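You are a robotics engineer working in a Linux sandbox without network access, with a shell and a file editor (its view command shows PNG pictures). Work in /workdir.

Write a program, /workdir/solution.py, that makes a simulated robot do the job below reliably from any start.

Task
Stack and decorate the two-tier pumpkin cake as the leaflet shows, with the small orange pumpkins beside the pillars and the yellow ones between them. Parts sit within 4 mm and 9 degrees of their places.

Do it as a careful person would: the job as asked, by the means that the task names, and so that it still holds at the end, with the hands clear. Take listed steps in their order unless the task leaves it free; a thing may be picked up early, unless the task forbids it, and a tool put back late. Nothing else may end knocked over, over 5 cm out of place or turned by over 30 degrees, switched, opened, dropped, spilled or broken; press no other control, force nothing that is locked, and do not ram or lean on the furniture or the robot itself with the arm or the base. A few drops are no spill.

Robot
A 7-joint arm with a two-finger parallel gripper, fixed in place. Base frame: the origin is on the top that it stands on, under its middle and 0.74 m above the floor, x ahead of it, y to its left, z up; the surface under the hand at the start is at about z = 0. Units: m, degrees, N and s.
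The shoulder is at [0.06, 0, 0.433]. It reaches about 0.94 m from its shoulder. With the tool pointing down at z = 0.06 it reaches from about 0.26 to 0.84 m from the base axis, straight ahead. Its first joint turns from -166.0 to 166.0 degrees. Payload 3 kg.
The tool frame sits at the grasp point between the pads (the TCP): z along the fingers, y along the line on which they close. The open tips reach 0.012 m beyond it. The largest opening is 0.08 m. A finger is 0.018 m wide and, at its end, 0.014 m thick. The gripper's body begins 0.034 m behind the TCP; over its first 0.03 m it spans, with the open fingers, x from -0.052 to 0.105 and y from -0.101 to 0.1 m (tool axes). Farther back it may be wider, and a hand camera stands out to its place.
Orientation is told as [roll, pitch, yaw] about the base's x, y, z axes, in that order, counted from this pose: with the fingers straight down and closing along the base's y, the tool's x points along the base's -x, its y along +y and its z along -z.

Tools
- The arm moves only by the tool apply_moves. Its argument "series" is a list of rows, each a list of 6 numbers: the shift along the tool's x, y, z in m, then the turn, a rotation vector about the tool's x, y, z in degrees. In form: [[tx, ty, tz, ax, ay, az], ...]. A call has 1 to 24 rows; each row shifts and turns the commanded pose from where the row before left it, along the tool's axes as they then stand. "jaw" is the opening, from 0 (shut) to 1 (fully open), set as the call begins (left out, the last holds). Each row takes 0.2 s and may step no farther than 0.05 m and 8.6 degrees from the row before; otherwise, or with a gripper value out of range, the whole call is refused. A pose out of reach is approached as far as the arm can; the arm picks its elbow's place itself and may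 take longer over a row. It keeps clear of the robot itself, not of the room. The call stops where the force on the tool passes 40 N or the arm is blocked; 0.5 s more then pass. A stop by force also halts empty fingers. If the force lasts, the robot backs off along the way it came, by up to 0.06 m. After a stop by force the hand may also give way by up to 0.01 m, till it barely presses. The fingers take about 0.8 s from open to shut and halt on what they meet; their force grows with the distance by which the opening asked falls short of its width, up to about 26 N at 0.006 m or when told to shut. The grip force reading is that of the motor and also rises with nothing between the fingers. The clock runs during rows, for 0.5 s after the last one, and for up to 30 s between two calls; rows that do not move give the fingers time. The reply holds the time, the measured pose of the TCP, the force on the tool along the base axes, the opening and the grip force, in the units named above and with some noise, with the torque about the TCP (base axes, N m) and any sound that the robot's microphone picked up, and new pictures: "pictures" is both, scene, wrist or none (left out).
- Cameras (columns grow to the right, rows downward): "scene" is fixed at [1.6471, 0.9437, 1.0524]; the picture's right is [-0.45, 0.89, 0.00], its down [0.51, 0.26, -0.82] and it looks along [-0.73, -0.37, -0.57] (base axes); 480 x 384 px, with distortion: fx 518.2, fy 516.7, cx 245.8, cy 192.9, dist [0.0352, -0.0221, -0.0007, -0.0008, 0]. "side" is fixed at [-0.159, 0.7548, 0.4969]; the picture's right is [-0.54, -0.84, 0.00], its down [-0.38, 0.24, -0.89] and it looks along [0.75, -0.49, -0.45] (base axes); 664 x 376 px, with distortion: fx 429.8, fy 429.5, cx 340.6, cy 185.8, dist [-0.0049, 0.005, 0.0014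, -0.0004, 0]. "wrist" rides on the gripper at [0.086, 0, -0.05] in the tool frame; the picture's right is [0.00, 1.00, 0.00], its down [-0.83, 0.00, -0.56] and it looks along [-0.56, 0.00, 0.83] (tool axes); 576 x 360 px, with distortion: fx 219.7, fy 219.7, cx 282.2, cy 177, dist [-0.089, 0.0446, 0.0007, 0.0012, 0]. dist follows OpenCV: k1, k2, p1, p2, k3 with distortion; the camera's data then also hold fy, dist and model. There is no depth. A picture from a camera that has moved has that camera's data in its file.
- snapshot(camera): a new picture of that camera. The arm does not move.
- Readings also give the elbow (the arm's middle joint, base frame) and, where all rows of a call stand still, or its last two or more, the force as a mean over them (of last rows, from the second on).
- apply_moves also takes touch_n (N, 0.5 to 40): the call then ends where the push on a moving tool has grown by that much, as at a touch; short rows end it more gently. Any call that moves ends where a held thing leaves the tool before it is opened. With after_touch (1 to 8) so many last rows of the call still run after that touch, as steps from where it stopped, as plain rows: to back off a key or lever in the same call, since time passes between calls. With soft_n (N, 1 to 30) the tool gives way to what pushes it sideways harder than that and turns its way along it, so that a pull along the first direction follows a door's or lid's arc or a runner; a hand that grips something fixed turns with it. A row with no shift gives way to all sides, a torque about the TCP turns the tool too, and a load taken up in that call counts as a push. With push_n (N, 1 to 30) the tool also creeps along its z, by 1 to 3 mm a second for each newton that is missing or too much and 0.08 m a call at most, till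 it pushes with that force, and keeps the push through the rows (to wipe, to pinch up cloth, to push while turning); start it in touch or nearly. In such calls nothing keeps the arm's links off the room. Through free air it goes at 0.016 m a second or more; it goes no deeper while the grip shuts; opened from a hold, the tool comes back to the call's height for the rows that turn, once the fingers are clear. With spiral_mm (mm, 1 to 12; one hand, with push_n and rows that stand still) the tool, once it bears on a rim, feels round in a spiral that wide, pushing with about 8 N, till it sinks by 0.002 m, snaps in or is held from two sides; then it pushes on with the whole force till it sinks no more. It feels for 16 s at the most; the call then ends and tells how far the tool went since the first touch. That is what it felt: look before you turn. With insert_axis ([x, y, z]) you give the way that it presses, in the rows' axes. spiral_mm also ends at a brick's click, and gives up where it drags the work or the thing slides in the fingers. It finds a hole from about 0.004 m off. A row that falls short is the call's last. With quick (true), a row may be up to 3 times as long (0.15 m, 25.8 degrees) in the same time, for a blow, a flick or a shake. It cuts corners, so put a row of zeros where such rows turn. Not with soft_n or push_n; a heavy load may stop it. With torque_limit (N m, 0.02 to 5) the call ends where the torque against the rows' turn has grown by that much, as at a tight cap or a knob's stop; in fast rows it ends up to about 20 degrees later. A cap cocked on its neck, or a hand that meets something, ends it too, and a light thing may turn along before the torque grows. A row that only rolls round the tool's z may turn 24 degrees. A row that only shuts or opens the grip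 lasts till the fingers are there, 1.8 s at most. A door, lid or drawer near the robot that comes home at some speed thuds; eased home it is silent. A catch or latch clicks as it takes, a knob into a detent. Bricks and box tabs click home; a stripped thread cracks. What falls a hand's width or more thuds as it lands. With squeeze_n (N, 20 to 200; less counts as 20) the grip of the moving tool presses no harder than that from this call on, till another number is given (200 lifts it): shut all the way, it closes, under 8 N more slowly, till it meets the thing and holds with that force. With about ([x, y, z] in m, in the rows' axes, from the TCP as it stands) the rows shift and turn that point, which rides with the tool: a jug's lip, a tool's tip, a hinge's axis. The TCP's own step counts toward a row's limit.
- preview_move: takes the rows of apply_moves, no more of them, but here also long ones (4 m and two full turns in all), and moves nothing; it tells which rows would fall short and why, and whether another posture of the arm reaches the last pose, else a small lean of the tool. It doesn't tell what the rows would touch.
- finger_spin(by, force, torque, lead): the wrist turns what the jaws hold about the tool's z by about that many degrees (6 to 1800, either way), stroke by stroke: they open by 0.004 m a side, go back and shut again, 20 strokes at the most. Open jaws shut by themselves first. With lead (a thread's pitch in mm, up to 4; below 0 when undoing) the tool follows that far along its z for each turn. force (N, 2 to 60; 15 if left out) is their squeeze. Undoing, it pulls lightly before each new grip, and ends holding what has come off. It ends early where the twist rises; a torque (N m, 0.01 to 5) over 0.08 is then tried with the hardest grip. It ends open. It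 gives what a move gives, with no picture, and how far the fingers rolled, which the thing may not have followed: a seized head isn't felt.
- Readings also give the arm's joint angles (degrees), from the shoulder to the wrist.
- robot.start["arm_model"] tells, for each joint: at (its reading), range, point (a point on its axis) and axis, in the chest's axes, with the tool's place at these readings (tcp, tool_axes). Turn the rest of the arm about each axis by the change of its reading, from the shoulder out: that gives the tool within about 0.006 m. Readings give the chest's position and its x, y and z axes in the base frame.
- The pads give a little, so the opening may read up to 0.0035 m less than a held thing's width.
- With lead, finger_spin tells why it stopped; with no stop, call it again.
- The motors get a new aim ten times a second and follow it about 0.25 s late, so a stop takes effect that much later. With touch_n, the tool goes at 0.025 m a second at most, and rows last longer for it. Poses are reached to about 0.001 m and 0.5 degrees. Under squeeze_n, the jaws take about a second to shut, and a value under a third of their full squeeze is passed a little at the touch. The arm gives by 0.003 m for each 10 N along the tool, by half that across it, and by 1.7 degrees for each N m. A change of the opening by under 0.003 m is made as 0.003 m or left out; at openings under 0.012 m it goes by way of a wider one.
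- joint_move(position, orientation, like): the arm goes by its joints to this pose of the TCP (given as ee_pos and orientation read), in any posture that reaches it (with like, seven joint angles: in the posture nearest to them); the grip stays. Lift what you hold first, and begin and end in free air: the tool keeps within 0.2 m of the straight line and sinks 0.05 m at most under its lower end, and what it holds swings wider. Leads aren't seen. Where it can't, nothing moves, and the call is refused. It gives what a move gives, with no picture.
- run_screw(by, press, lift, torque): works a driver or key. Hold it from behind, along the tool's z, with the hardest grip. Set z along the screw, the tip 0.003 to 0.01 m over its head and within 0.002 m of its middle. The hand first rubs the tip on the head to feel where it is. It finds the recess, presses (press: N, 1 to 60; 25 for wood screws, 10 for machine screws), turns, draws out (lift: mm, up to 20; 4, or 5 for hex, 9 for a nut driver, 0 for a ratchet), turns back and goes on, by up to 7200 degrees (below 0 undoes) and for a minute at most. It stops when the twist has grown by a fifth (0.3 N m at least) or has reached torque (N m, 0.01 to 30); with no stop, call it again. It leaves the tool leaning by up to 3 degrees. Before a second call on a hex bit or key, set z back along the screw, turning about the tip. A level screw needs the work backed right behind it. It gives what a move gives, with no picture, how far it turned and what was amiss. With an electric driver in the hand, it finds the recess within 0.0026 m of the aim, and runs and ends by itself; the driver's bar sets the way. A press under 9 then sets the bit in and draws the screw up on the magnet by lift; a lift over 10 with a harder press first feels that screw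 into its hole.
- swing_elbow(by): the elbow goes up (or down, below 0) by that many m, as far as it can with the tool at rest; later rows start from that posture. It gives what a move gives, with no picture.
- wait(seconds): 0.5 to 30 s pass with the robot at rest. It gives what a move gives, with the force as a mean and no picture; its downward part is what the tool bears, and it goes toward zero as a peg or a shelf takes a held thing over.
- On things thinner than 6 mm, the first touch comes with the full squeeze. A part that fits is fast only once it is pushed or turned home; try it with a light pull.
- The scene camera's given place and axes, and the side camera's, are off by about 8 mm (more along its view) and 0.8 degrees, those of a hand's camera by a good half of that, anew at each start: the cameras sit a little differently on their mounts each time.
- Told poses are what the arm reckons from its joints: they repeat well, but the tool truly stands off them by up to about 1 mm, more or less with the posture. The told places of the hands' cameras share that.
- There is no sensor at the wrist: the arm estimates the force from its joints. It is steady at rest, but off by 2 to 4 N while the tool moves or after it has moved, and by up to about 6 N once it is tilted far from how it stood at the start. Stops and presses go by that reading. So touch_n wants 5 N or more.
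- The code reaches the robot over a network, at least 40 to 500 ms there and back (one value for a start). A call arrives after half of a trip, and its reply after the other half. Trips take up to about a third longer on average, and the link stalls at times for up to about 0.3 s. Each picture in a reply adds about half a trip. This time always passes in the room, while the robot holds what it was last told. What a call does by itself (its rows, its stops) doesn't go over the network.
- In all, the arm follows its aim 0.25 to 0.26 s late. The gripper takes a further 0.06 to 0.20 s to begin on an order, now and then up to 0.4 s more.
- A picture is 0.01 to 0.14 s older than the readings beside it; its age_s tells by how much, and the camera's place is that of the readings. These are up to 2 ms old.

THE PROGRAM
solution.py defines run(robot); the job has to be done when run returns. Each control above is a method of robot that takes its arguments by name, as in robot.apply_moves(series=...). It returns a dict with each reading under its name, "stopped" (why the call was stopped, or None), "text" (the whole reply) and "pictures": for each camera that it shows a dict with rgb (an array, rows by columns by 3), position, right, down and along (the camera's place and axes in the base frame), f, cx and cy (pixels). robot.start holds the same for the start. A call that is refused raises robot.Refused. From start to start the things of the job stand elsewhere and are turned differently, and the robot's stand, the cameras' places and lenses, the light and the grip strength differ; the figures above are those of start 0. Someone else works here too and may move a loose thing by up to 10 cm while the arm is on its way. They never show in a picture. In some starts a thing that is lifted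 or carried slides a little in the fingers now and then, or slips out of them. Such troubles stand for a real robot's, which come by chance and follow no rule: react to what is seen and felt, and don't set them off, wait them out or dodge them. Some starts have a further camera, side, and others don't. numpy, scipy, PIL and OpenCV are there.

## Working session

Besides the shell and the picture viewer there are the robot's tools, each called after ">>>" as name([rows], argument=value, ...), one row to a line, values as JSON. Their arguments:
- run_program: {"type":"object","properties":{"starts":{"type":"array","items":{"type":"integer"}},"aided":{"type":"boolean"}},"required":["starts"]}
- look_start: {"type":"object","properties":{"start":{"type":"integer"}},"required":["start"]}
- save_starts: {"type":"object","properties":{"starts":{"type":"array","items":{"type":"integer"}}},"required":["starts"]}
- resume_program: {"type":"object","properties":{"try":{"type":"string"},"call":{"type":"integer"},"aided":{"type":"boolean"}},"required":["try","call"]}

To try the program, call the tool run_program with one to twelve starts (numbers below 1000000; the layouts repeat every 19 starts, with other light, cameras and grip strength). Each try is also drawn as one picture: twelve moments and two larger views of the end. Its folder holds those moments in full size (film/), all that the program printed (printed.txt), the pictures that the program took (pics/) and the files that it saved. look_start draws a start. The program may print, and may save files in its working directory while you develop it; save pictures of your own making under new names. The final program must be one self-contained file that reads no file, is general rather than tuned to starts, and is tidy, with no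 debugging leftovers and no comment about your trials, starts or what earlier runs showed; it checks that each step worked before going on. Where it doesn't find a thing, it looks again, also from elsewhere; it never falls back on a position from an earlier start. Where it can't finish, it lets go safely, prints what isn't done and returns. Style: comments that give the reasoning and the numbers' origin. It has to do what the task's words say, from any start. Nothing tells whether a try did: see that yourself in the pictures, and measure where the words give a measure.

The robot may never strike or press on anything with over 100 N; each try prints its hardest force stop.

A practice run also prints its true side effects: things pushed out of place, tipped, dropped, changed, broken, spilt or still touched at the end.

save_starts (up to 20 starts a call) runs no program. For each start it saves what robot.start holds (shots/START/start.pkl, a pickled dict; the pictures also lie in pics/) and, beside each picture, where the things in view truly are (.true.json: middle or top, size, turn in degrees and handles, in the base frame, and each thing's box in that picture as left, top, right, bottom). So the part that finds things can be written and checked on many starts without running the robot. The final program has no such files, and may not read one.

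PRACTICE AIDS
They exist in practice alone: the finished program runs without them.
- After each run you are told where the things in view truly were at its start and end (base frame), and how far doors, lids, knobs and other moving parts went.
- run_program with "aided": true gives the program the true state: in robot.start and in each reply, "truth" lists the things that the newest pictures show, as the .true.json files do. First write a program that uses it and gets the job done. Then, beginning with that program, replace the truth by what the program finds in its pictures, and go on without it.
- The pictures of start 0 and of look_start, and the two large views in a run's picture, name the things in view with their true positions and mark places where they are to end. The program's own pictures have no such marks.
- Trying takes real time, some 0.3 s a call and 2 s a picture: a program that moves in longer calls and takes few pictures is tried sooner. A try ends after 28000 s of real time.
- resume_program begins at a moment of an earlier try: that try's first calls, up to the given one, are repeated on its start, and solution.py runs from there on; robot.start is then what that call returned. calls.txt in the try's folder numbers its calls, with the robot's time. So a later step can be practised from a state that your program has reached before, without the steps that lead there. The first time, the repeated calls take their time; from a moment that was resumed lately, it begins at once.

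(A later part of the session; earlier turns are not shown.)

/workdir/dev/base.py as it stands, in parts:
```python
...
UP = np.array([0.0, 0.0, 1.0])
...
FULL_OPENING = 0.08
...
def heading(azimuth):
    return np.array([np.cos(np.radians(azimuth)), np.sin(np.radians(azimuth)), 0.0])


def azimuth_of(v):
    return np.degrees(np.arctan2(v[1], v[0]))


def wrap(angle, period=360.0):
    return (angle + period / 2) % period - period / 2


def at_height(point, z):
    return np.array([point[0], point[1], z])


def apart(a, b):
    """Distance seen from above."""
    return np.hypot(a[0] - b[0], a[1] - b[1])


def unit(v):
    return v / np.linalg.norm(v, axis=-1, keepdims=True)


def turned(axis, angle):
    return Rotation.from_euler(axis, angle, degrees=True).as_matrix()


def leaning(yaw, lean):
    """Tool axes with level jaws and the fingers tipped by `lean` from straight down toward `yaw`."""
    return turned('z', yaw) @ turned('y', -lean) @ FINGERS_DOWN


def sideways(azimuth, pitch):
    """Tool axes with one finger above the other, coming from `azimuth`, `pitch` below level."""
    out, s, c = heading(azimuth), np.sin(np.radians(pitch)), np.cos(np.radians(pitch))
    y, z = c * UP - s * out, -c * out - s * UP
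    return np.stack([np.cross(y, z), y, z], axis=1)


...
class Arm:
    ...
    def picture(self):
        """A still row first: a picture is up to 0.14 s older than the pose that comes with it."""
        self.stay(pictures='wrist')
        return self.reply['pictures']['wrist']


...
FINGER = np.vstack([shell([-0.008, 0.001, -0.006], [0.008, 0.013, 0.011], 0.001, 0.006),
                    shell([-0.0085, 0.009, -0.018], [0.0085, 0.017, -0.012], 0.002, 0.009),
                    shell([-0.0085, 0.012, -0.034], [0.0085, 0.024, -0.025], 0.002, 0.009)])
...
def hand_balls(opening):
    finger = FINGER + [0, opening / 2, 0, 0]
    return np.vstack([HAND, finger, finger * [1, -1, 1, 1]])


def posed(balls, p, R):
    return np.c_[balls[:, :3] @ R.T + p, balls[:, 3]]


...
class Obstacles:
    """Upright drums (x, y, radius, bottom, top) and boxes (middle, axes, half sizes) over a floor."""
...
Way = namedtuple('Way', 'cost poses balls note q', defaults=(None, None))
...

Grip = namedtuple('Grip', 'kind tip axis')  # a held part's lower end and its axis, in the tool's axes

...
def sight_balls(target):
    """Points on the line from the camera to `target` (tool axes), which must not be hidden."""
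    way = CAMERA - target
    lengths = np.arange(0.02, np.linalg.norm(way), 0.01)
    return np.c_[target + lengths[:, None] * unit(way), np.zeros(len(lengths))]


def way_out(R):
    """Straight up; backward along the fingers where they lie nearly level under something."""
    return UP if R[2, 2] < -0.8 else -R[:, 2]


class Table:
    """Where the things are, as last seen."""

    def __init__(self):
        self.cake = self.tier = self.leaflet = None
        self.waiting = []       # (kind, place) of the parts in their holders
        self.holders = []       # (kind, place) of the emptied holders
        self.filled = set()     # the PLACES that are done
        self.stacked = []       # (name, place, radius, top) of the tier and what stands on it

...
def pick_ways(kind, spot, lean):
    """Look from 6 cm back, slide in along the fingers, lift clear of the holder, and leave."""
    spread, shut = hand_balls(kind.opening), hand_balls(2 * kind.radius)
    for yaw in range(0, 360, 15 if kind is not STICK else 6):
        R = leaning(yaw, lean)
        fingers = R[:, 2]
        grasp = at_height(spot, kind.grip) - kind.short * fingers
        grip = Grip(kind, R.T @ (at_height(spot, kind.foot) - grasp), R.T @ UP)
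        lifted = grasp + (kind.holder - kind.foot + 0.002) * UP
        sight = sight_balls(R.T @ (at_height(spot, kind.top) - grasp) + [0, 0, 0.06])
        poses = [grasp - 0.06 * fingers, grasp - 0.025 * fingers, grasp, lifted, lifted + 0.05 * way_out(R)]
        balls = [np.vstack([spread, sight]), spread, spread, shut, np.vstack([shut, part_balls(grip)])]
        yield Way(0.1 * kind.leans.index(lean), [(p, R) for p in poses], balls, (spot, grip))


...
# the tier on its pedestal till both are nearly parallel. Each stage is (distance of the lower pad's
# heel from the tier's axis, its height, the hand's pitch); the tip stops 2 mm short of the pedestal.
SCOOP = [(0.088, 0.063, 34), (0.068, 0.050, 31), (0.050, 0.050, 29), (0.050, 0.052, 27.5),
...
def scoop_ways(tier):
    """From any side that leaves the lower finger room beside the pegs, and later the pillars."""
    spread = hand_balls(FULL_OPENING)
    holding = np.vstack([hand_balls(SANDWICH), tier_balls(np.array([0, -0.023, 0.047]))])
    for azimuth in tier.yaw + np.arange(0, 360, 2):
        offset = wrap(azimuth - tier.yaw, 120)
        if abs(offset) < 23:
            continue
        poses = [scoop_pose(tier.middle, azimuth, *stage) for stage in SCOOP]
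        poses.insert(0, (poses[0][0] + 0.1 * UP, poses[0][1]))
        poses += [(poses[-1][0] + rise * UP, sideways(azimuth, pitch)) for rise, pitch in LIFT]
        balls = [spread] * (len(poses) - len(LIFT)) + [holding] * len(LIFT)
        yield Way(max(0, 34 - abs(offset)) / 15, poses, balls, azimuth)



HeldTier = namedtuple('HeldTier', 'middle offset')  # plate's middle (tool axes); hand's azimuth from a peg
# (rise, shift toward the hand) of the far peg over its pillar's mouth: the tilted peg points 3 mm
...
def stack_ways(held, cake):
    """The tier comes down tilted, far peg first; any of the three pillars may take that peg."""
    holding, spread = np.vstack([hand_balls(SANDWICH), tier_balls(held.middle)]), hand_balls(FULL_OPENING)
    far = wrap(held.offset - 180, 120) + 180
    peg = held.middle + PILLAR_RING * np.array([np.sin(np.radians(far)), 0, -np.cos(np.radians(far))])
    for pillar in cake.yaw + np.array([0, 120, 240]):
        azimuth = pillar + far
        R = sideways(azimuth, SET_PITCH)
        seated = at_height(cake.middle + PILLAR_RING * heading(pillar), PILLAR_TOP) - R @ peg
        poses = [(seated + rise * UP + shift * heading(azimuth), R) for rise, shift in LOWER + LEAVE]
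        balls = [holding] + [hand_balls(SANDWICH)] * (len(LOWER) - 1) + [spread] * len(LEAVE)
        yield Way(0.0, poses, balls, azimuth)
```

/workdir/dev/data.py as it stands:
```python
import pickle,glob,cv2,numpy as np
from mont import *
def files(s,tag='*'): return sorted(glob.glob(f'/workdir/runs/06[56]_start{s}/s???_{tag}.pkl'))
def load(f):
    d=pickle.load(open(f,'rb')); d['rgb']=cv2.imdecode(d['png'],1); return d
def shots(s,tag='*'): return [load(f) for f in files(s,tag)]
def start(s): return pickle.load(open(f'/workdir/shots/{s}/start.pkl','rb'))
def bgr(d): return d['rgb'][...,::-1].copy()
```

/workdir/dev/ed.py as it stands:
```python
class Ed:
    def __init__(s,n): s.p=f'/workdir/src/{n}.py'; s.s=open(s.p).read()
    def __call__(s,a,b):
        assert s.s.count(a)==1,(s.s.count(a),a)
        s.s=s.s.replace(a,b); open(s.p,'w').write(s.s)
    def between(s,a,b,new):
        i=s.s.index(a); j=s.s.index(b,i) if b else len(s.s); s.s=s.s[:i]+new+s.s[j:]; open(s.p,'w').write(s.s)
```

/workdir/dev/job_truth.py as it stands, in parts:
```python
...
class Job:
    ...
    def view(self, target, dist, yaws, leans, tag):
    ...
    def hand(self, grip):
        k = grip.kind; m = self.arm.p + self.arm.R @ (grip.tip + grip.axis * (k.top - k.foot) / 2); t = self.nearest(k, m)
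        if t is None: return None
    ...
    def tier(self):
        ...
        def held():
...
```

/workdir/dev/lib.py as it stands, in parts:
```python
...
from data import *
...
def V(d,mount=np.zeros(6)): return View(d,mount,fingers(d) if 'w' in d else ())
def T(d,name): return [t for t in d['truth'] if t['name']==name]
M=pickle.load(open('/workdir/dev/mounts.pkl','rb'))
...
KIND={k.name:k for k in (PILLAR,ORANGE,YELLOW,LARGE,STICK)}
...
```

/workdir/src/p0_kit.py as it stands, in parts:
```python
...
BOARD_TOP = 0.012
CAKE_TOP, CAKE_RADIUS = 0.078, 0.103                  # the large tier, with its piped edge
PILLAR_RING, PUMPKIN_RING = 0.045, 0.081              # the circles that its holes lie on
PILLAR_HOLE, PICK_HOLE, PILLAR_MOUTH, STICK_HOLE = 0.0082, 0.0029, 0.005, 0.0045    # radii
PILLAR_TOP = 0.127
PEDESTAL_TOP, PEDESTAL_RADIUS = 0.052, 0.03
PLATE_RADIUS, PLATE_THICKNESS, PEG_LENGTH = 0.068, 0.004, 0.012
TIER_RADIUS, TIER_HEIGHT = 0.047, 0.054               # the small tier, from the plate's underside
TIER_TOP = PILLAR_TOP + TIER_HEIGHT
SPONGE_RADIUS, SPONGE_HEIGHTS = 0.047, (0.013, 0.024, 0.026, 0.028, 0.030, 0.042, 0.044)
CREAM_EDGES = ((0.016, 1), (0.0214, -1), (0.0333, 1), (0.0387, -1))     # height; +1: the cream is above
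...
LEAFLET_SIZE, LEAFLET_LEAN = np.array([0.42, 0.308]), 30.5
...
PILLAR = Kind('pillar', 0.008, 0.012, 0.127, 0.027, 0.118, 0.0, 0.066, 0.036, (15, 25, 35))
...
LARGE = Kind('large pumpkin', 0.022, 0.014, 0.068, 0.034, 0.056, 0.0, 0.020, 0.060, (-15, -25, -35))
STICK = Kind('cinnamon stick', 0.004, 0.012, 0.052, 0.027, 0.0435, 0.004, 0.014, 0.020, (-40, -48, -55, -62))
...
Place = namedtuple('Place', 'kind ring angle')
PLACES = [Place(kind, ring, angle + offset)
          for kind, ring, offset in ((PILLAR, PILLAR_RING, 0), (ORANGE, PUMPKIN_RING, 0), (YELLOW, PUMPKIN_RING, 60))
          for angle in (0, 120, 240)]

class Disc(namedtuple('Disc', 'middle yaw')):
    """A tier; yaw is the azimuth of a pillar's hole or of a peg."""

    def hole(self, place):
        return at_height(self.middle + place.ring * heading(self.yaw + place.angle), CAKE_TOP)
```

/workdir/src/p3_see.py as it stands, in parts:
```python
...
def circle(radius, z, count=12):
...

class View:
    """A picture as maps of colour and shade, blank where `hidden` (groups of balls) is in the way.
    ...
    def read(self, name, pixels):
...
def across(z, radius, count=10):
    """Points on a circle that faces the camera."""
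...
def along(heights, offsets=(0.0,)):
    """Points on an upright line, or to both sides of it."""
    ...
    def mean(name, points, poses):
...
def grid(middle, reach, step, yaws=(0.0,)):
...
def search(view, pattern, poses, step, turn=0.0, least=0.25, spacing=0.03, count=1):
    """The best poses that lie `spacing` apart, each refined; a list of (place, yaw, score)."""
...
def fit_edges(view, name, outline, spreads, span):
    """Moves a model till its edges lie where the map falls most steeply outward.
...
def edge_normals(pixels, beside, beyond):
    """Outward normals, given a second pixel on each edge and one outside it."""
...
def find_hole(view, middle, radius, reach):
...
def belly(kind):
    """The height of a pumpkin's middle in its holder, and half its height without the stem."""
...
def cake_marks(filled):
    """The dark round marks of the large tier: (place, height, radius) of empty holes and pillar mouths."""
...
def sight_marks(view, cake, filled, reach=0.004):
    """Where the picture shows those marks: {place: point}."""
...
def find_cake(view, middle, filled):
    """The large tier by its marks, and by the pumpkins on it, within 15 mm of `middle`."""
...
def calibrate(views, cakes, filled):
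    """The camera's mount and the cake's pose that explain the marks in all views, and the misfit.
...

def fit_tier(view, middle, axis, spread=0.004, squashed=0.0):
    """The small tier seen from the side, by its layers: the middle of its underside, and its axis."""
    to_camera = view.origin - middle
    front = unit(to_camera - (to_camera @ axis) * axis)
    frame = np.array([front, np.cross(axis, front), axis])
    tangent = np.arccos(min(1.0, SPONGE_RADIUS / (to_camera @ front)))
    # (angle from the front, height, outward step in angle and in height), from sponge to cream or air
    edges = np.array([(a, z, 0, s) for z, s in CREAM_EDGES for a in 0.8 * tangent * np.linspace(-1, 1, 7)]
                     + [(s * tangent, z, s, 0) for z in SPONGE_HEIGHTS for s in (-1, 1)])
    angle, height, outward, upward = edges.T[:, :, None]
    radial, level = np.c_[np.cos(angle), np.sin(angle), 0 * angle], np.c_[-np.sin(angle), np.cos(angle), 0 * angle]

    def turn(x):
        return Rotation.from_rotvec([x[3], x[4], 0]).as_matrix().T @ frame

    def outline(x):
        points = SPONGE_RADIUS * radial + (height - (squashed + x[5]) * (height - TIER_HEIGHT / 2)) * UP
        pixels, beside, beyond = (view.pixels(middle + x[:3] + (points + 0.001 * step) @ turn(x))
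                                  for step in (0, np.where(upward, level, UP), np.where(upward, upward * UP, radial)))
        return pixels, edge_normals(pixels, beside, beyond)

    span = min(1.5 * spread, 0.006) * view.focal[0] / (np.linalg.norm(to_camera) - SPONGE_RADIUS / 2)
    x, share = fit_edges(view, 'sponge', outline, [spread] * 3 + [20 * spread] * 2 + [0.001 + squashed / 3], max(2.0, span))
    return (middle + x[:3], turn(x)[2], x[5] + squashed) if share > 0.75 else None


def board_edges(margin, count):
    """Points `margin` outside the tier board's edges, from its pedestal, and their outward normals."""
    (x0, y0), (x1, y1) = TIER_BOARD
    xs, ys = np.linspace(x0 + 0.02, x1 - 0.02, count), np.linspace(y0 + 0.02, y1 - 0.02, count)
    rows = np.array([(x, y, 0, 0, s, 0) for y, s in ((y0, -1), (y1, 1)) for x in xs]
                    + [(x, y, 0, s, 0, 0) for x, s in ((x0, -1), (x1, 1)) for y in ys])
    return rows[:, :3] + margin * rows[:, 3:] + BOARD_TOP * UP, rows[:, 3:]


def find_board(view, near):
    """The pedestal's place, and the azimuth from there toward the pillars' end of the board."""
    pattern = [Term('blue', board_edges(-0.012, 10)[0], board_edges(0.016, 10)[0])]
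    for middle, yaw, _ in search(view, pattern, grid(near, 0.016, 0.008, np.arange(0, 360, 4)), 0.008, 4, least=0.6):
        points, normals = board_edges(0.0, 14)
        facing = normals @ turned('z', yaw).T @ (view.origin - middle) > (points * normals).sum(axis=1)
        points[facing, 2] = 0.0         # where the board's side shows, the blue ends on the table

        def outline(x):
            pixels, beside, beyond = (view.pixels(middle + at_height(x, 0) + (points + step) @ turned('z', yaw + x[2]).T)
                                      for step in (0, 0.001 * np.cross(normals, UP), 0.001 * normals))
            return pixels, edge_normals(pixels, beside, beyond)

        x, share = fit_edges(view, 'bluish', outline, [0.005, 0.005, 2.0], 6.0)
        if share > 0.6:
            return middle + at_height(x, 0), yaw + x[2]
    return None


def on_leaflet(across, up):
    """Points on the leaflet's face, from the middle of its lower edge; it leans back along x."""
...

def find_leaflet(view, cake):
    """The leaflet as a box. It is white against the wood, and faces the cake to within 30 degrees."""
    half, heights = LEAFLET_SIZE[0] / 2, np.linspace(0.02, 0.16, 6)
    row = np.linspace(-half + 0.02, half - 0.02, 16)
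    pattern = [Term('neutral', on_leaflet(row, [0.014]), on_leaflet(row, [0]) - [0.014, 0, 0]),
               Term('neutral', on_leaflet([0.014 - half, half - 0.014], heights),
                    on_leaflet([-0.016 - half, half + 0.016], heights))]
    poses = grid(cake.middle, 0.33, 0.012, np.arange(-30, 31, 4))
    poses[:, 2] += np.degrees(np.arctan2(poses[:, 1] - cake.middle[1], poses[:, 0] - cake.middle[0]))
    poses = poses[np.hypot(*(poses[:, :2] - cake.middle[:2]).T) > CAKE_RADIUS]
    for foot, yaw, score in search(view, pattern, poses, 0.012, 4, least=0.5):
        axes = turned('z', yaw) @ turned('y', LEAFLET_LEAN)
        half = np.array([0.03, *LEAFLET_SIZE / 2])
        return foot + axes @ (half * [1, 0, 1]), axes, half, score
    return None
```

View /workdir/dev/a.png

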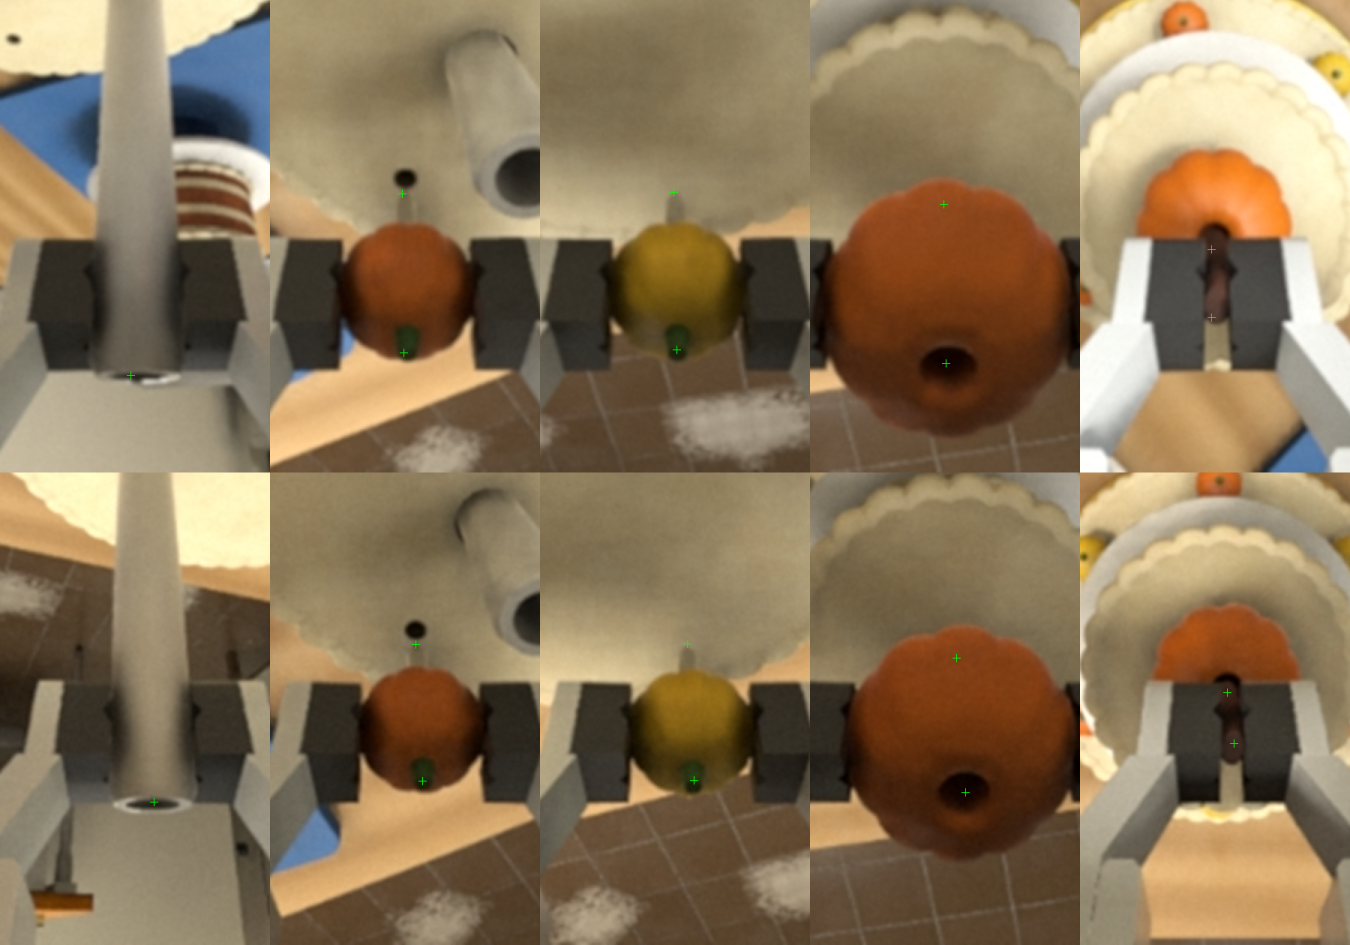

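```bash
cd /workdir/dev; python - <<'E'
from ed import *
e=Ed('p3_see')
e.between("def fit_tier(","def board_edges",'''def fit_tier(view, middle, axis, squashed=0.0):
    """The small tier seen from the side, by its layers, within 5 mm and 6 degrees of the guess.

    Returns the middle of its underside, its axis and the share of its height lost in a grip, or None.
    """
    to_camera = view.origin - middle
    front = unit(to_camera - (to_camera @ axis) * axis)
    frame = np.array([front, np.cross(axis, front), axis])
    tangent = np.arccos(min(1.0, TIER_RADIUS / (to_camera @ front)))
    # (angle from the front, height, 1 or -1 where the edge faces up or down and 0 on the silhouette)
    edges = np.array([(a, z, s) for z, s in CREAM_EDGES for a in 0.8 * tangent * np.linspace(-1, 1, 7)]
                     + [(s * tangent, z, 0) for z in SPONGE_HEIGHTS for s in (-1, 1)])
    angle, height, upward = edges.T[:, :, None]
    radial = np.c_[np.cos(angle), np.sin(angle), 0 * angle]
    steps = 0, np.where(upward, np.cross(UP, radial), UP), np.where(upward, upward * UP, radial)
    span = max(2.0, 0.004 * view.focal[0] / (np.linalg.norm(to_camera) - TIER_RADIUS / 2))

    def axes(x):
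        return Rotation.from_rotvec([x[3], x[4], 0]).as_matrix().T @ frame

    def outline(x):
        points = TIER_RADIUS * radial + (height - (squashed + x[5]) * (height - TIER_HEIGHT / 2)) * UP
        pixels, beside, beyond = (view.pixels(guess + x[:3] + (points + 0.001 * step) @ axes(x)) for step in steps)
        return pixels, edge_normals(pixels, beside, beyond)

    for guess in middle + 0.004 * np.vstack([np.zeros(3), frame[::-1], -frame[::-1]]):
        x, share = fit_edges(view, 'sponge', outline, [0.004] * 3 + [0.08] * 2 + [0.001 + squashed / 4], span)
        if share > 0.75:
            return guess + x[:3], axes(x)[2], squashed + x[5]
    return None


''')
e.between("def find_leaflet(",None,'''def find_leaflet(view, cake, near=None):
    """The middle of the leaflet's lower edge and its yaw. It is white on wood and faces the cake."""
    half, heights = LEAFLET_SIZE[0] / 2, np.linspace(0.02, 0.16, 6)
    row = np.linspace(-half + 0.02, half - 0.02, 16)
    pattern = [Term('neutral', on_leaflet(row, [0.014]), on_leaflet(row, [0]) - [0.014, 0, 0]),
               Term('neutral', on_leaflet([0.014 - half, half - 0.014], heights),
                    on_leaflet([-0.016 - half, half + 0.016], heights))]
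    if near:
        poses = grid(near.middle, 0.036, 0.012, near.yaw + np.arange(-8, 9, 4))
    else:
        poses = grid(cake.middle, 0.33, 0.012, np.arange(-32, 33, 4))
        poses[:, 2] += azimuth_of(poses[:, :2].T - cake.middle[:2, None])
    for foot, yaw, _ in search(view, pattern, poses, 0.012, 4, least=0.8):
        return Pose(foot, yaw)
    return None


def blue_patches(view, middle):
    """The two boards that flank the cake, each as the points of the table that it covers."""
    poses = grid(middle, 0.5, 0.02)
    side = round(len(poses) ** 0.5)
    blue = view.read('blue', view.pixels(poses + BOARD_TOP * UP)).reshape(side, side) > 0.5
    count, labels = cv2.connectedComponents(cv2.dilate(blue.astype(np.uint8), np.ones((2, 2))))
    patches = [poses[((labels == label) & blue).ravel()] for label in range(1, count)]
    patches = [p for p in patches if len(p) > 25 and apart(p.mean(axis=0), middle) < 0.45]
    return sorted(patches, key=len)[-2:]


def stands_in(view, kind, hole):
    """Whether the picture shows the part where it is when fully sunk into that hole."""
    rise = hole[2] - kind.sunk - kind.foot
    if kind is PILLAR:
        return find_hole(view, at_height(hole, kind.top + rise), PILLAR_MOUTH, 0.003) is not None
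    if kind is STICK:
        heights = kind.top + rise - np.array([0.003, 0.008, 0.013])
        pattern = [Term('shade', along(heights, (-0.001, 0.001)), along(heights, (-0.008, 0.008)))]
    else:
        middle = belly(kind)[0] + rise
        pattern = [Term('vivid', across(middle, 0.65 * kind.radius), None),
                   Term('sugar', across(middle, 0.75 * kind.radius), across(middle, 1.3 * kind.radius), 40.0)]
    return bool(search(view, pattern, grid(hole, 0.002, 0.002), 0.001, least=0.7))
''')
e("            return middle + at_height(x, 0), yaw + x[2]","            return Pose(middle + at_height(x, 0), yaw + x[2])")
k=Ed('p0_kit')
k("SPONGE_RADIUS, SPONGE_HEIGHTS = 0.047, (0.013, 0.024, 0.026, 0.028, 0.030, 0.042, 0.044)","SPONGE_HEIGHTS = (0.013, 0.024, 0.026, 0.028, 0.030, 0.042, 0.044)")
k('''class Disc(namedtuple('Disc', 'middle yaw')):
    """A tier; yaw is the azimuth of a pillar's hole or of a peg."""
''','''Pose = namedtuple('Pose', 'middle yaw')


class Disc(Pose):
    """The large tier; yaw is the azimuth of a pillar's hole."""
''')
E
cat > t.py <<'E'
from lib import *
warnings.simplefilter('ignore')
rng=np.random.default_rng(0)
for tag in ('tier1','tierup','tierover','tierlow','tierdone'):
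  out=[]
  for s in range(13):
    for d in shots(s,tag)[:1]*4:
        t=T(d,'small cake tier')
        if not t or (s in (9,11) and tag not in ('pretier','tier1')): continue
        t=t[0]; v=V(d,M[s]); a=np.radians(t['tilt']); e=heading(azimuth_of(-d['R'][:,2])); ax=np.cos(a)*UP-np.sin(a)*e
        c=t['centre']-0.021*ax
        g=c+rng.uniform(-0.004,0.004,3); r=fit_tier(v,g,unit(ax+rng.uniform(-0.07,0.07,3)),squashed=0.18*(tag in ('tierup','tierover','tierlow')))
        if r is None: print('fail',tag,s); continue
        er=(r[0]-c)*1e3; sd=np.cross(UP,e)
        out.append([er@e,er@sd,er[2],np.degrees(np.arcsin(-r[1]@e))-t['tilt'],np.degrees(np.arcsin(r[1]@sd)),r[2]])
  out=np.array(out); print(tag,len(out),out.mean(0),out.std(0),np.abs(out).max(0))
res={}
for s in range(13):
    for i,d in enumerate(shots(s,'done')):
        if s in (9,11) and i>8: continue
        k=KIND[d['kind']]; v=V(d,M[s]); h=d['hole']
        res.setdefault(k.name,[]).append([stands_in(v,k,h+dz*UP) for dz in (0,-0.003,-0.006,-0.01,-0.015)]+[stands_in(V(shots(s,'prepick')[i],M[s]),k,h)])
    d=shots(s,'high')[0]; C=T(d,'large cake tier')[0]; print([len(p) for p in blue_patches(V(d),at_height(C['centre'],0))],end=' ')
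for k,v in res.items(): print(k,len(v),np.sum(v,0))
E
python t.py
```

```text
fail tier1 3
tier1 51 [-0.01  0.35  0.88 -0.44 -0.3   0.  ] [0.9  0.7  0.46 0.2  0.21 0.  ] [1.81 1.98 1.84 0.92 0.9  0.  ]
tierup 44 [ 0.36 -0.15  0.47 -0.16  0.11  0.22] [1.26 0.67 0.53 0.25 0.22 0.01] [7.12 3.31 1.48 0.69 1.04 0.28]
tierover 44 [ 0.03  0.19  0.31 -0.21  0.08  0.22] [0.87 0.68 0.33 0.26 0.1  0.01] [2.03 1.48 0.91 0.84 0.33 0.23]
tierlow 44 [-0.05  0.19  0.45 -0.16  0.12  0.22] [0.96 0.7  0.43 0.23 0.37 0.01] [2.01 1.41 1.19 0.64 2.44 0.23]
tierdone 44 [-0.73  0.47  0.76 -0.33 -0.12  0.  ] [0.83 0.73 0.44 0.19 0.15 0.  ] [2.05 1.8  1.54 0.95 0.43 0.  ]
[77, 114] [85, 116] [91, 117] [93, 123] [83, 110] [74, 121] [102] [83, 116] [93, 112] [77, 116] [92, 120] [77, 117] [88, 110] pillar 39 [39 39 24  2  0  0]
orange pumpkin 39 [39 39 39 39 39  0]
yellow pumpkin 39 [39 39 39 39 39  0]
large pumpkin 11 [11 11 11 11 11  0]
cinnamon stick 8 [8 8 8 8 8 0]
```

```bash
cd /workdir/dev; python - <<'E'
from ed import *
e=Ed('p3_see')
e('''    for guess in middle + 0.004''','''    best, least = None, 0.75
    for guess in middle + 0.004''')
e('''        if share > 0.75:
            return guess + x[:3], axes(x)[2], squashed + x[5]
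    return None
''','''        if share > least:
            best, least = (guess + x[:3], axes(x)[2], squashed + x[5]), share
    return best
''')
E
cat > ../src/p4_job.py <<'E'


# ------------------------------------------------------------------- ways of doing each thing

CAMERA = np.array([0.087, 0.0, -0.05])                                      # in the tool's axes
CAMERA_AXES = np.array([[0, 1, 0], [-0.83, 0, -0.56], [-0.56, 0, 0.83]]).T  # right, down, along
GAZE = np.array([-0.707, 0.0, 0.707])       # the middle of the picture's part above the fingers

Grip = namedtuple('Grip', 'kind tip axis')  # a held part's lower end and its axis, in the tool's axes


def part_balls(grip):
    kind = grip.kind
    if kind in (PILLAR, STICK):
        stations = [(h, kind.radius) for h in np.linspace(kind.radius, kind.top - kind.foot - kind.radius, 12)]
    else:
        stations = [(0.002, 0.002), (0.01, 0.002), ((kind.holder + kind.top) / 2 - kind.foot, kind.radius)]
    return np.array([[*(grip.tip + h * grip.axis), r] for h, r in stations])


def finger_balls(opening):
    """Each finger with its mount, a little enlarged: what has to be left out of a picture."""
    finger = np.vstack([FINGER, [[x, y, -0.046, 0.003] for x in (-0.009, 0.009) for y in (0.014, 0.03)]])
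    finger = finger + [0, opening / 2, 0, 0.0015]
    return [finger, finger * [1, -1, 1, 1]]


def sight_balls(target):
    """Points on the line from the camera to `target` (tool axes), which must not be hidden."""
    way = CAMERA - target
    lengths = np.arange(0.02, np.linalg.norm(way), 0.01)
    return np.c_[target + lengths[:, None] * unit(way), np.zeros(len(lengths))]


def way_out(R):
    """Straight up; backward along the fingers where they lie nearly level under something."""
    return UP if R[2, 2] < -0.8 else -R[:, 2]


class Table:
    """Where the things are, as last seen."""

    def __init__(self):
        self.cake = self.leaflet = None
        self.board = None       # the tier board: its pedestal, and the azimuth of the pillars' end
        self.tier = None        # the small tier's middle while it stands on the pedestal
        self.patches = []       # the two blue boards, as points
        self.waiting = []       # (kind, place) of the parts in their holders
        self.holders = []       # (kind, place) of the emptied holders
        self.filled = set()     # the PLACES that are done
        self.stacked = []       # (radius, top) of the small tier and of what stands on it

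    def hole(self, place):
        if place.ring:
            return self.cake.hole(place)
        return at_height(self.cake.middle, self.stacked[(LARGE, STICK).index(place.kind)][1])

    def drums(self):
        """The cake so far."""
        drums = [(*self.cake.middle[:2], CAKE_RADIUS, 0, CAKE_TOP)]
        drums += [(*self.hole(p)[:2], p.kind.radius, 0, seated_top(p.kind, CAKE_TOP)) for p in self.filled if p.ring]
        if self.stacked:
            drums.append((*self.cake.middle[:2], PLATE_RADIUS, 0, PILLAR_TOP + PLATE_THICKNESS))
        return drums + [(*self.cake.middle[:2], radius, 0, top) for radius, top in self.stacked]

    def obstacles(self, skip=None, sink=None, floor=BOARD_TOP):
        """`skip`: a spot whose things are left out. `sink`: the height of a top that a part goes into."""
        drums = [(*p[:2], kind.radius, 0, kind.top) for kind, p in self.waiting]
        drums += [(*p[:2], 0.012 if kind is PILLAR else 0.009, 0, kind.holder) for kind, p in self.holders]
        if self.board:
            drums.append((*self.board.middle[:2], PEDESTAL_RADIUS, 0, PEDESTAL_TOP))
        if self.tier is not None:
            drums += [(*self.tier[:2], PLATE_RADIUS, 0, PEDESTAL_TOP + PLATE_THICKNESS),
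                      (*self.tier[:2], TIER_RADIUS, 0, PEDESTAL_TOP + TIER_HEIGHT)]
        drums = [d for d in drums if skip is None or apart(d, skip) > 0.02]
        if self.cake:
            drums += [(*d[:4], d[4] - 0.03 * (d[4] == sink)) for d in self.drums()]
        if not self.leaflet:
            return Obstacles(drums, floor=LEAFLET_TOP)
        axes, half = turned('z', self.leaflet.yaw) @ turned('y', LEAFLET_LEAN), np.array([0.03, *LEAFLET_SIZE / 2])
        return Obstacles(drums, [(self.leaflet.middle + axes @ (half * [1, 0, 1]), axes, half)], floor)


def view_ways(points, distance, leans, balls, earlier=(), toward=None):
    """Poses that have the points in the picture, above the fingers, and are none of the `earlier`."""
    for (rank, lean), yaw in itertools.product(enumerate(leans), range(0, 360, 15)):
        R = leaning(yaw, lean)
        camera = points.mean(axis=0) - distance * R @ GAZE
        right, down, ahead = ((points - camera) @ R @ CAMERA_AXES).T
        outside = (np.abs(right) > 1.15 * ahead) | (down < -0.75 * ahead) | (down > 0.27 * ahead)
        again = sum(np.linalg.norm(camera - c) < 0.3 * distance for c in earlier)
        astray = 0.0 if toward is None else abs(wrap(yaw - toward)) / 60
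        yield Way(3 * outside.mean() + 0.1 * rank + again + astray, [(camera - R @ CAMERA, R)], [balls])


def pick_ways(kind, spot):
    """Look from 6 cm back, slide in along the fingers, lift clear of the holder, and leave."""
    spread, shut = hand_balls(kind.opening), hand_balls(2 * kind.radius)
    for (rank, lean), yaw in itertools.product(enumerate(kind.leans), range(0, 360, 15 if kind is not STICK else 6)):
        R = leaning(yaw, lean)
        fingers = R[:, 2]
        grasp = at_height(spot, kind.grip) - kind.short * fingers
        grip = Grip(kind, R.T @ (at_height(spot, kind.foot) - grasp), R.T @ UP)
        lifted = grasp + (kind.holder - kind.foot + 0.002) * UP
        sight = sight_balls(R.T @ (at_height(spot, kind.top) - grasp) + [0, 0, 0.06])
        poses = [grasp - 0.06 * fingers, grasp - 0.025 * fingers, grasp, lifted, lifted + 0.05 * way_out(R)]
        balls = [np.vstack([spread, sight]), spread, spread, shut, np.vstack([shut, part_balls(grip)])]
        yield Way(0.1 * rank, [(p, R) for p in poses], balls, grip)


def set_ways(grip, hole):
    """Look from 38 mm out, come over the hole, sink the part, open; the part's axis is upright."""
    kind = grip.kind
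    lean = np.degrees(np.arctan2(-grip.axis[0], -grip.axis[2]))
    holding, spread = np.vstack([hand_balls(2 * kind.radius), part_balls(grip)]), hand_balls(kind.opening - 0.004)
    for yaw in range(0, 360, 10):
        R = leaning(yaw, lean)
        over = hole - R @ grip.tip
        look = over + 0.008 * UP + 0.03 * way_out(R)
        poses = [look, over + 0.008 * UP, over - kind.sunk * UP]
        balls = [np.vstack([holding, sight_balls(R.T @ (hole - look))]), holding, spread]
        yield Way(0.0, [(p, R) for p in poses], balls)


# The small tier is wider than the jaws open and its plate is too thin to carry it in a pinch, so it
# is taken as a sandwich: one finger under the plate, the other on the icing. The hand is 0.2 m tall
# this way round and can only get under the plate pitched by 29 degrees; the lower finger then tips
# the tier on its pedestal till both are nearly parallel. Each stage is (distance of the lower pad's
# heel from the pedestal's axis, its height, the hand's pitch); the tip stops 2 mm short of the pedestal.
SCOOP = [(0.097, 0.066, 36), (0.077, 0.0505, 34), (0.065, 0.0495, 31), (0.050, 0.0495, 29),
         (0.050, 0.052, 27.5), (0.050, 0.0595, 21), (0.050, 0.063, 19)]
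LIFT = [(0.006, 15), (0.03, 14), (0.13, 14)]    # (rise, pitch) with the tier in the grip
# The upper pad only gets wholly onto the icing if the tier overhangs toward the hand. Its pegs
# stand 11 mm off the pedestal, so this much is free.
OVERHANG = 0.008
SANDWICH = 0.0455       # the opening at which the cake pushes back with 6 N, under the 7 N that dent it

# The tier in that grip, in the tool's axes: the middle of its underside and its axis, and the
# hand's azimuth from a peg.
HeldTier = namedtuple('HeldTier', 'middle axis offset')
WELL_HELD = HeldTier(np.array([0.0, -TIER_HEIGHT / 2, 0.041]), np.array([0.0, 1.0, 0.0]), 60.0)


def tier_balls(held):
    """The plate's rim, the circle of the pegs' tips and the cake."""
    forward = unit(np.cross([1, 0, 0], held.axis))
    rim = circle(1, 0, 24) @ [np.cross(held.axis, forward), forward, held.axis]
    return np.vstack([np.c_[held.middle + radius * rim + rise * held.axis, np.full(len(rim), ball)]
                      for radius, rise, ball in ((0.064, 0.002, 0.004), (0.042, -0.006, 0.006), (0.03, 0.034, 0.018))])


def scoop_ways(board):
    """From any side that leaves the lower finger room beside the pegs, and later the pillars.

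    The pegs can't be seen; they lie 60 and 180 degrees from the board's long axis.
    """
    spread, holding = hand_balls(FULL_OPENING), np.vstack([hand_balls(SANDWICH), tier_balls(WELL_HELD)])
    for azimuth in board.yaw + np.arange(0, 360, 2):
        offset = wrap(azimuth - board.yaw - 60, 120)
        if abs(offset) < 26:
            continue
        poses = []
        for reach, height, pitch in SCOOP:
            R = sideways(azimuth, pitch)
            poses.append((at_height(board.middle + reach * heading(azimuth), height) + R @ [0, FULL_OPENING / 2, 0.005], R))
        poses.insert(0, (poses[0][0] + 0.1 * UP, poses[0][1]))
        poses += [(poses[-1][0] + rise * UP, sideways(azimuth, pitch)) for rise, pitch in LIFT]
        balls = [spread] * (len(poses) - len(LIFT)) + [holding] * len(LIFT)
        yield Way(max(0, 36 - abs(offset)) / 15, poses, balls, (azimuth, offset))


PUSH_OPENING = 0.016


def push_ways(middle, goal):
    """Two finger tips, a little apart so that it doesn't turn, slide the tier by its side."""
    ahead = unit(at_height(goal - middle, 0))
    touch = TIER_RADIUS + 0.008         # half a finger's width, less what the gap between them swallows
    behind = at_height(middle - (touch + 0.009) * ahead, PEDESTAL_TOP + TIER_HEIGHT / 2)
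    end = at_height(goal - touch * ahead, behind[2])
    for yaw in azimuth_of(ahead) + np.array([0, 180]):
        poses = [behind + 0.06 * UP, behind, end, end - 0.008 * ahead, behind + 0.06 * UP]
        yield Way(0.0, [(p, leaning(yaw, 0)) for p in poses], [hand_balls(PUSH_OPENING)] * len(poses))


# (rise, shift toward the hand) of the far peg's root over its pillar's mouth: the tilted peg's tip
# is 3 mm nearer than its root, so it comes down on that slant. Then the open lower finger draws
# out and sinks, which lets the near pegs down into their pillars, and leaves under the plate.
LOWER = [(0.07, 0.0), (0.016, -0.003), (0.008, -0.002), (0.001, -0.001)]
LEAVE = [(0.0, 0.014), (-0.005, 0.024), (-0.009, 0.032), (-0.009, 0.065)]


def stack_ways(held, cake):
    """The tier comes down tilted, far peg first; any of the three pillars may take that peg."""
    gripping, spread = hand_balls(SANDWICH), hand_balls(FULL_OPENING)
    balls = [np.vstack([gripping, tier_balls(held)])] + [gripping] * (len(LOWER) - 1) + [spread] * len(LEAVE)
    far = wrap(held.offset - 180, 120) + 180
    toward = np.array([np.sin(np.radians(far)), 0, -np.cos(np.radians(far))])
    peg = held.middle + PILLAR_RING * unit(toward - (toward @ held.axis) * held.axis)
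    for pillar, pitch in itertools.product(cake.yaw + np.array([0, 120, 240]), range(14, 19)):
        azimuth = pillar + far
        R = sideways(azimuth, pitch)
        seated = at_height(cake.middle + PILLAR_RING * heading(pillar), PILLAR_TOP) - R @ peg
        poses = [(seated + rise * UP + shift * heading(azimuth), R) for rise, shift in LOWER + LEAVE]
        yield Way(0.4 * (pitch - 14), poses, balls, (azimuth, pitch))
E
python - <<'E'
from ed import *
k=Ed('p0_kit')
k("LEAFLET_SIZE, LEAFLET_LEAN = np.array([0.42, 0.308]), 30.5","LEAFLET_SIZE, LEAFLET_LEAN, LEAFLET_TOP = np.array([0.42, 0.308]), 30.5, 0.27    # the tallest thing")
k('''Pose = namedtuple('Pose', 'middle yaw')
''','''TOPPINGS = [Place(LARGE, 0, 0), Place(STICK, 0, 0)]     # on the small tier, one in the other

Pose = namedtuple('Pose', 'middle yaw')


def seated_top(kind, height):
    """The height of a part's top when it stands in a hole whose rim is at `height`."""
    return height - kind.sunk + kind.top - kind.foot
''')
k("for angle in (0, 120, 240)]\n\n\nTOPP","for angle in (0, 120, 240)]\nTOPP")
E
sed -n 25,50p ../src/p0_kit.py
```

```text
PILLAR = Kind('pillar', 0.008, 0.012, 0.127, 0.027, 0.118, 0.0, 0.066, 0.036, (15, 25, 35))
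ORANGE = Kind('orange pumpkin', 0.0125, 0.014, 0.058, 0.034, 0.0505, 0.0, 0.020, 0.040, (-15, -22))
YELLOW = ORANGE._replace(name='yellow pumpkin')
LARGE = Kind('large pumpkin', 0.022, 0.014, 0.068, 0.034, 0.056, 0.0, 0.020, 0.060, (-15, -25, -35))
STICK = Kind('cinnamon stick', 0.004, 0.012, 0.052, 0.027, 0.0435, 0.004, 0.014, 0.020, (-40, -48, -55, -62))

# A hole in the large tier: the part that it takes, its circle and its azimuth from a pillar's hole.
Place = namedtuple('Place', 'kind ring angle')
PLACES = [Place(kind, ring, angle + offset)
          for kind, ring, offset in ((PILLAR, PILLAR_RING, 0), (ORANGE, PUMPKIN_RING, 0), (YELLOW, PUMPKIN_RING, 60))
          for angle in (0, 120, 240)]
TOPPINGS = [Place(LARGE, 0, 0), Place(STICK, 0, 0)]     # on the small tier, one in the other

Pose = namedtuple('Pose', 'middle yaw')


def seated_top(kind, height):
    """The height of a part's top when it stands in a hole whose rim is at `height`."""
    return height - kind.sunk + kind.top - kind.foot


class Disc(Pose):
    """The large tier; yaw is the azimuth of a pillar's hole."""

    def hole(self, place):
        return at_height(self.middle + place.ring * heading(self.yaw + place.angle), CAKE_TOP)
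```

```bash
cd /workdir/dev; python - <<'E'
from ed import *
e=Ed('p3_see')
e.between("def find_cake(","def calibrate(",'''def find_cake(view, near, reach, filled):
    """The large tier: roughly by its outline, then by its marks and the pumpkins on it."""
    unturned = Disc(np.zeros(3), 0.0)
    marks = [(at_height(unturned.hole(place), z), radius) for place, z, radius in cake_marks(filled)]
    pattern = [Term('shade', np.vstack([p + circle(0.4 * r, 0, round(r / 0.0015)) for p, r in marks]),
                    np.vstack([p + circle(r + 0.002, 0, round(r / 0.001)) for p, r in marks]))]
    pumpkins = [unturned.hole(place) + 0.01 * UP for place in filled if place.kind is not PILLAR]
    if pumpkins:
        pattern.append(Term('vivid', np.vstack([p + circle(0.006, 0, 4) for p in pumpkins])))
    for rough, _, _ in search(view, CAKE_PATTERN, grid(near, reach, 0.008), 0.008, least=0.5):
        for middle, yaw, _ in search(view, pattern, grid(rough, 0.015, 0.003, np.arange(0, 360, 4)), 0.003, 4):
            seen = sight_marks(view, Disc(middle, yaw), filled, 0.006)
            if len(seen) >= 3:
                fit = least_squares(lambda x: np.ravel([(Disc(at_height(x, 0), x[2]).hole(place) - p)[:2] * 1e3
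                                                        for place, p in seen.items()]), [*middle[:2], yaw], loss='soft_l1')
                return Disc(at_height(fit.x, 0), fit.x[2])
    return None


def find_tier(view, near, reach):
    """The small tier on its pedestal, seen from above: roughly by its plate, then by its hole."""
    for rough, _, _ in search(view, TIER_PATTERN, grid(near, reach, 0.008), 0.008, least=0.7):
        hole = find_hole(view, at_height(rough, PEDESTAL_TOP + TIER_HEIGHT), PICK_HOLE, 0.014)
        return None if hole is None else at_height(hole, 0)
    return None


''')
e("def find_leaflet(view, cake, near=None):","def find_leaflet(view, middle, near=None):")
e("grid(cake.middle, 0.33,","grid(middle, 0.33,")
e("poses[:, :2].T - cake.middle[:2, None]","poses[:, :2].T - middle[:2, None]")
E
cat > t.py <<'E'
from lib import *
warnings.simplefilter('ignore')
for tag in ('tierover','tierlow'):
  out=[]
  for s in range(13):
    if s in (9,11): continue
    d=shots(s,tag)[0]; t=T(d,'small cake tier')[0]; a=np.radians(t['tilt']); e=heading(azimuth_of(-d['R'][:,2])); ax=np.cos(a)*UP-np.sin(a)*e; sd=np.cross(UP,e)
    c=t['centre']-0.021*ax; r=fit_tier(V(d,M[s]),c,ax,0.2)
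    held=HeldTier(d['R'].T@(c-d['ee_pos']),d['R'].T@ax,60)
    v=View(d,M[s],fingers(d)+[posed(tier_balls(held)[:24],d['ee_pos'],d['R'])])
    C=T(d,'large cake tier')[0]; cake=Disc(at_height(C['centre'],0),wrap(C['yaw']-150)); m=sight_marks(v,cake,set(PLACES))
    P=T(d,'cake pillar'); E=[p-min(P,key=lambda t:apart(t['centre'],p))['centre'] for p in m.values()]
    print(tag,s,'tier',np.array([(r[0]-c)@e,(r[0]-c)@sd,(r[0]-c)[2]])*1e3,[np.round([x@e*1e3,x@sd*1e3],1).tolist() for x in E])
for s in range(13):
    d=shots(s,'board')[0]; t=T(d,'small cake tier')[0]; r=find_tier(V(d,M[s]),t['centre']+np.array([0.05,0.03,0]),0.15); d=shots(s,'deco')[0]
    r2=find_tier(V(d,M[s]),T(d,'large sugar pumpkin')[0]['centre'],0.15)
    o=[]
    for d in shots(s,'calib'):
        C=T(d,'large cake tier')[0]; c=find_cake(V(d),C['centre']+np.array([0.02,-0.01,0]),0.04,set()); o.append(c and round(apart(c.middle,C['centre'])*1e3))
    print(s,None if r is None else (r-t['centre'])[:2]*1e3,r2,o)
E
python t.py
```

```text
tierover 0 tier [0.59 1.41 0.17] [[0.6, 1.4], [0.6, 0.9], [0.5, 0.6]]
tierover 1 tier [ 0.01 -0.87  0.51] [[1.2, -0.5], [1.3, -1.4], [0.3, -0.5]]
tierover 2 tier [ 0.1   0.11 -0.07] [[0.1, -0.9], [0.6, -0.6], [-0.5, -0.5]]
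tierover 3 tier [0.62 0.08 0.45] [[1.0, -0.4], [1.2, 0.2], [1.5, 0.9]]
tierover 4 tier [-0.58  0.42  0.87] [[-0.3, 0.0], [-0.2, 0.4], [-0.8, -0.7]]
tierover 5 tier [ 2.03  0.04 -0.1 ] [[2.0, 0.7], [2.1, 0.6], [1.8, 0.5]]
tierover 6 tier [ 0.45 -0.3   0.03] [[0.5, -0.9], [0.6, -0.9], [0.8, -0.1]]
tierover 7 tier [-0.45  1.47  0.36] [[-0.9, 1.4], [-0.4, 0.8], [-1.0, 1.9]]
tierover 8 tier [-1.54 -0.6   0.24] [[-0.3, -1.0], [-0.7, -0.4], [-1.0, -0.6]]
tierover 10 tier [-0.93  0.04  0.18] [[-1.2, 0.4], [-1.2, 0.3], [-1.8, 0.4]]
tierover 12 tier [0.31 0.36 0.92] [[-0.3, 0.5], [0.3, 0.5], [-0.7, 0.8]]
tierlow 0 tier [0.02 1.39 0.05] [[0.5, 1.5]]
tierlow 1 tier [ 0.82 -0.55  0.24] [[1.3, -1.8]]
tierlow 2 tier [-0.19 -0.44  0.34] [[-0.2, -0.5], [0.6, -0.7]]
tierlow 3 tier [ 0.86 -0.05  0.22] [[1.9, 0.3]]
tierlow 4 tier [-0.86  0.22  0.58] []
tierlow 5 tier [1.98 0.67 0.69] [[1.9, 0.3]]
tierlow 6 tier [-0.23 -0.33  0.9 ] [[-0.1, -1.9]]
tierlow 7 tier [-0.97  0.83  1.18] [[-1.3, 2.3]]
tierlow 8 tier [-1.2  -0.38 -0.07] [[-0.7, -2.2]]
tierlow 10 tier [-1.48 -0.17  0.85] [[-0.1, -1.0]]
tierlow 12 tier [0.25 1.41 0.5 ] [[-0.2, 0.7]]
0 [-0.16 -0.21] None [4, 4, 5, None]
1 [ 0.33 -0.25] None [4, 2, 4, None]
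2 [0.43 0.6 ] None [5, 4, 4, None]
3 [-0.14  1.53] None [1, 3, 2, None]
4 [ 0.51 -0.99] None [2, 2, 2, None]
5 [-1.34 -0.58] None [8, 6, 7, None]
6 [0.58 0.12] None [6, 6, 6, None]
7 [-0.02 -0.37] None [3, 4, 4, None]
8 [ 0.94 -0.99] None [5, 5, 5, None]
9 [0.35 0.16] None [11, 10, 11, None]
10 [ 0.87 -0.43] None [2, 2, 2, None]
11 [-0.72 -1.12] None [3, 3, 4, None]
12 [-0.54  0.33] None [6, 6, 7, None]
```

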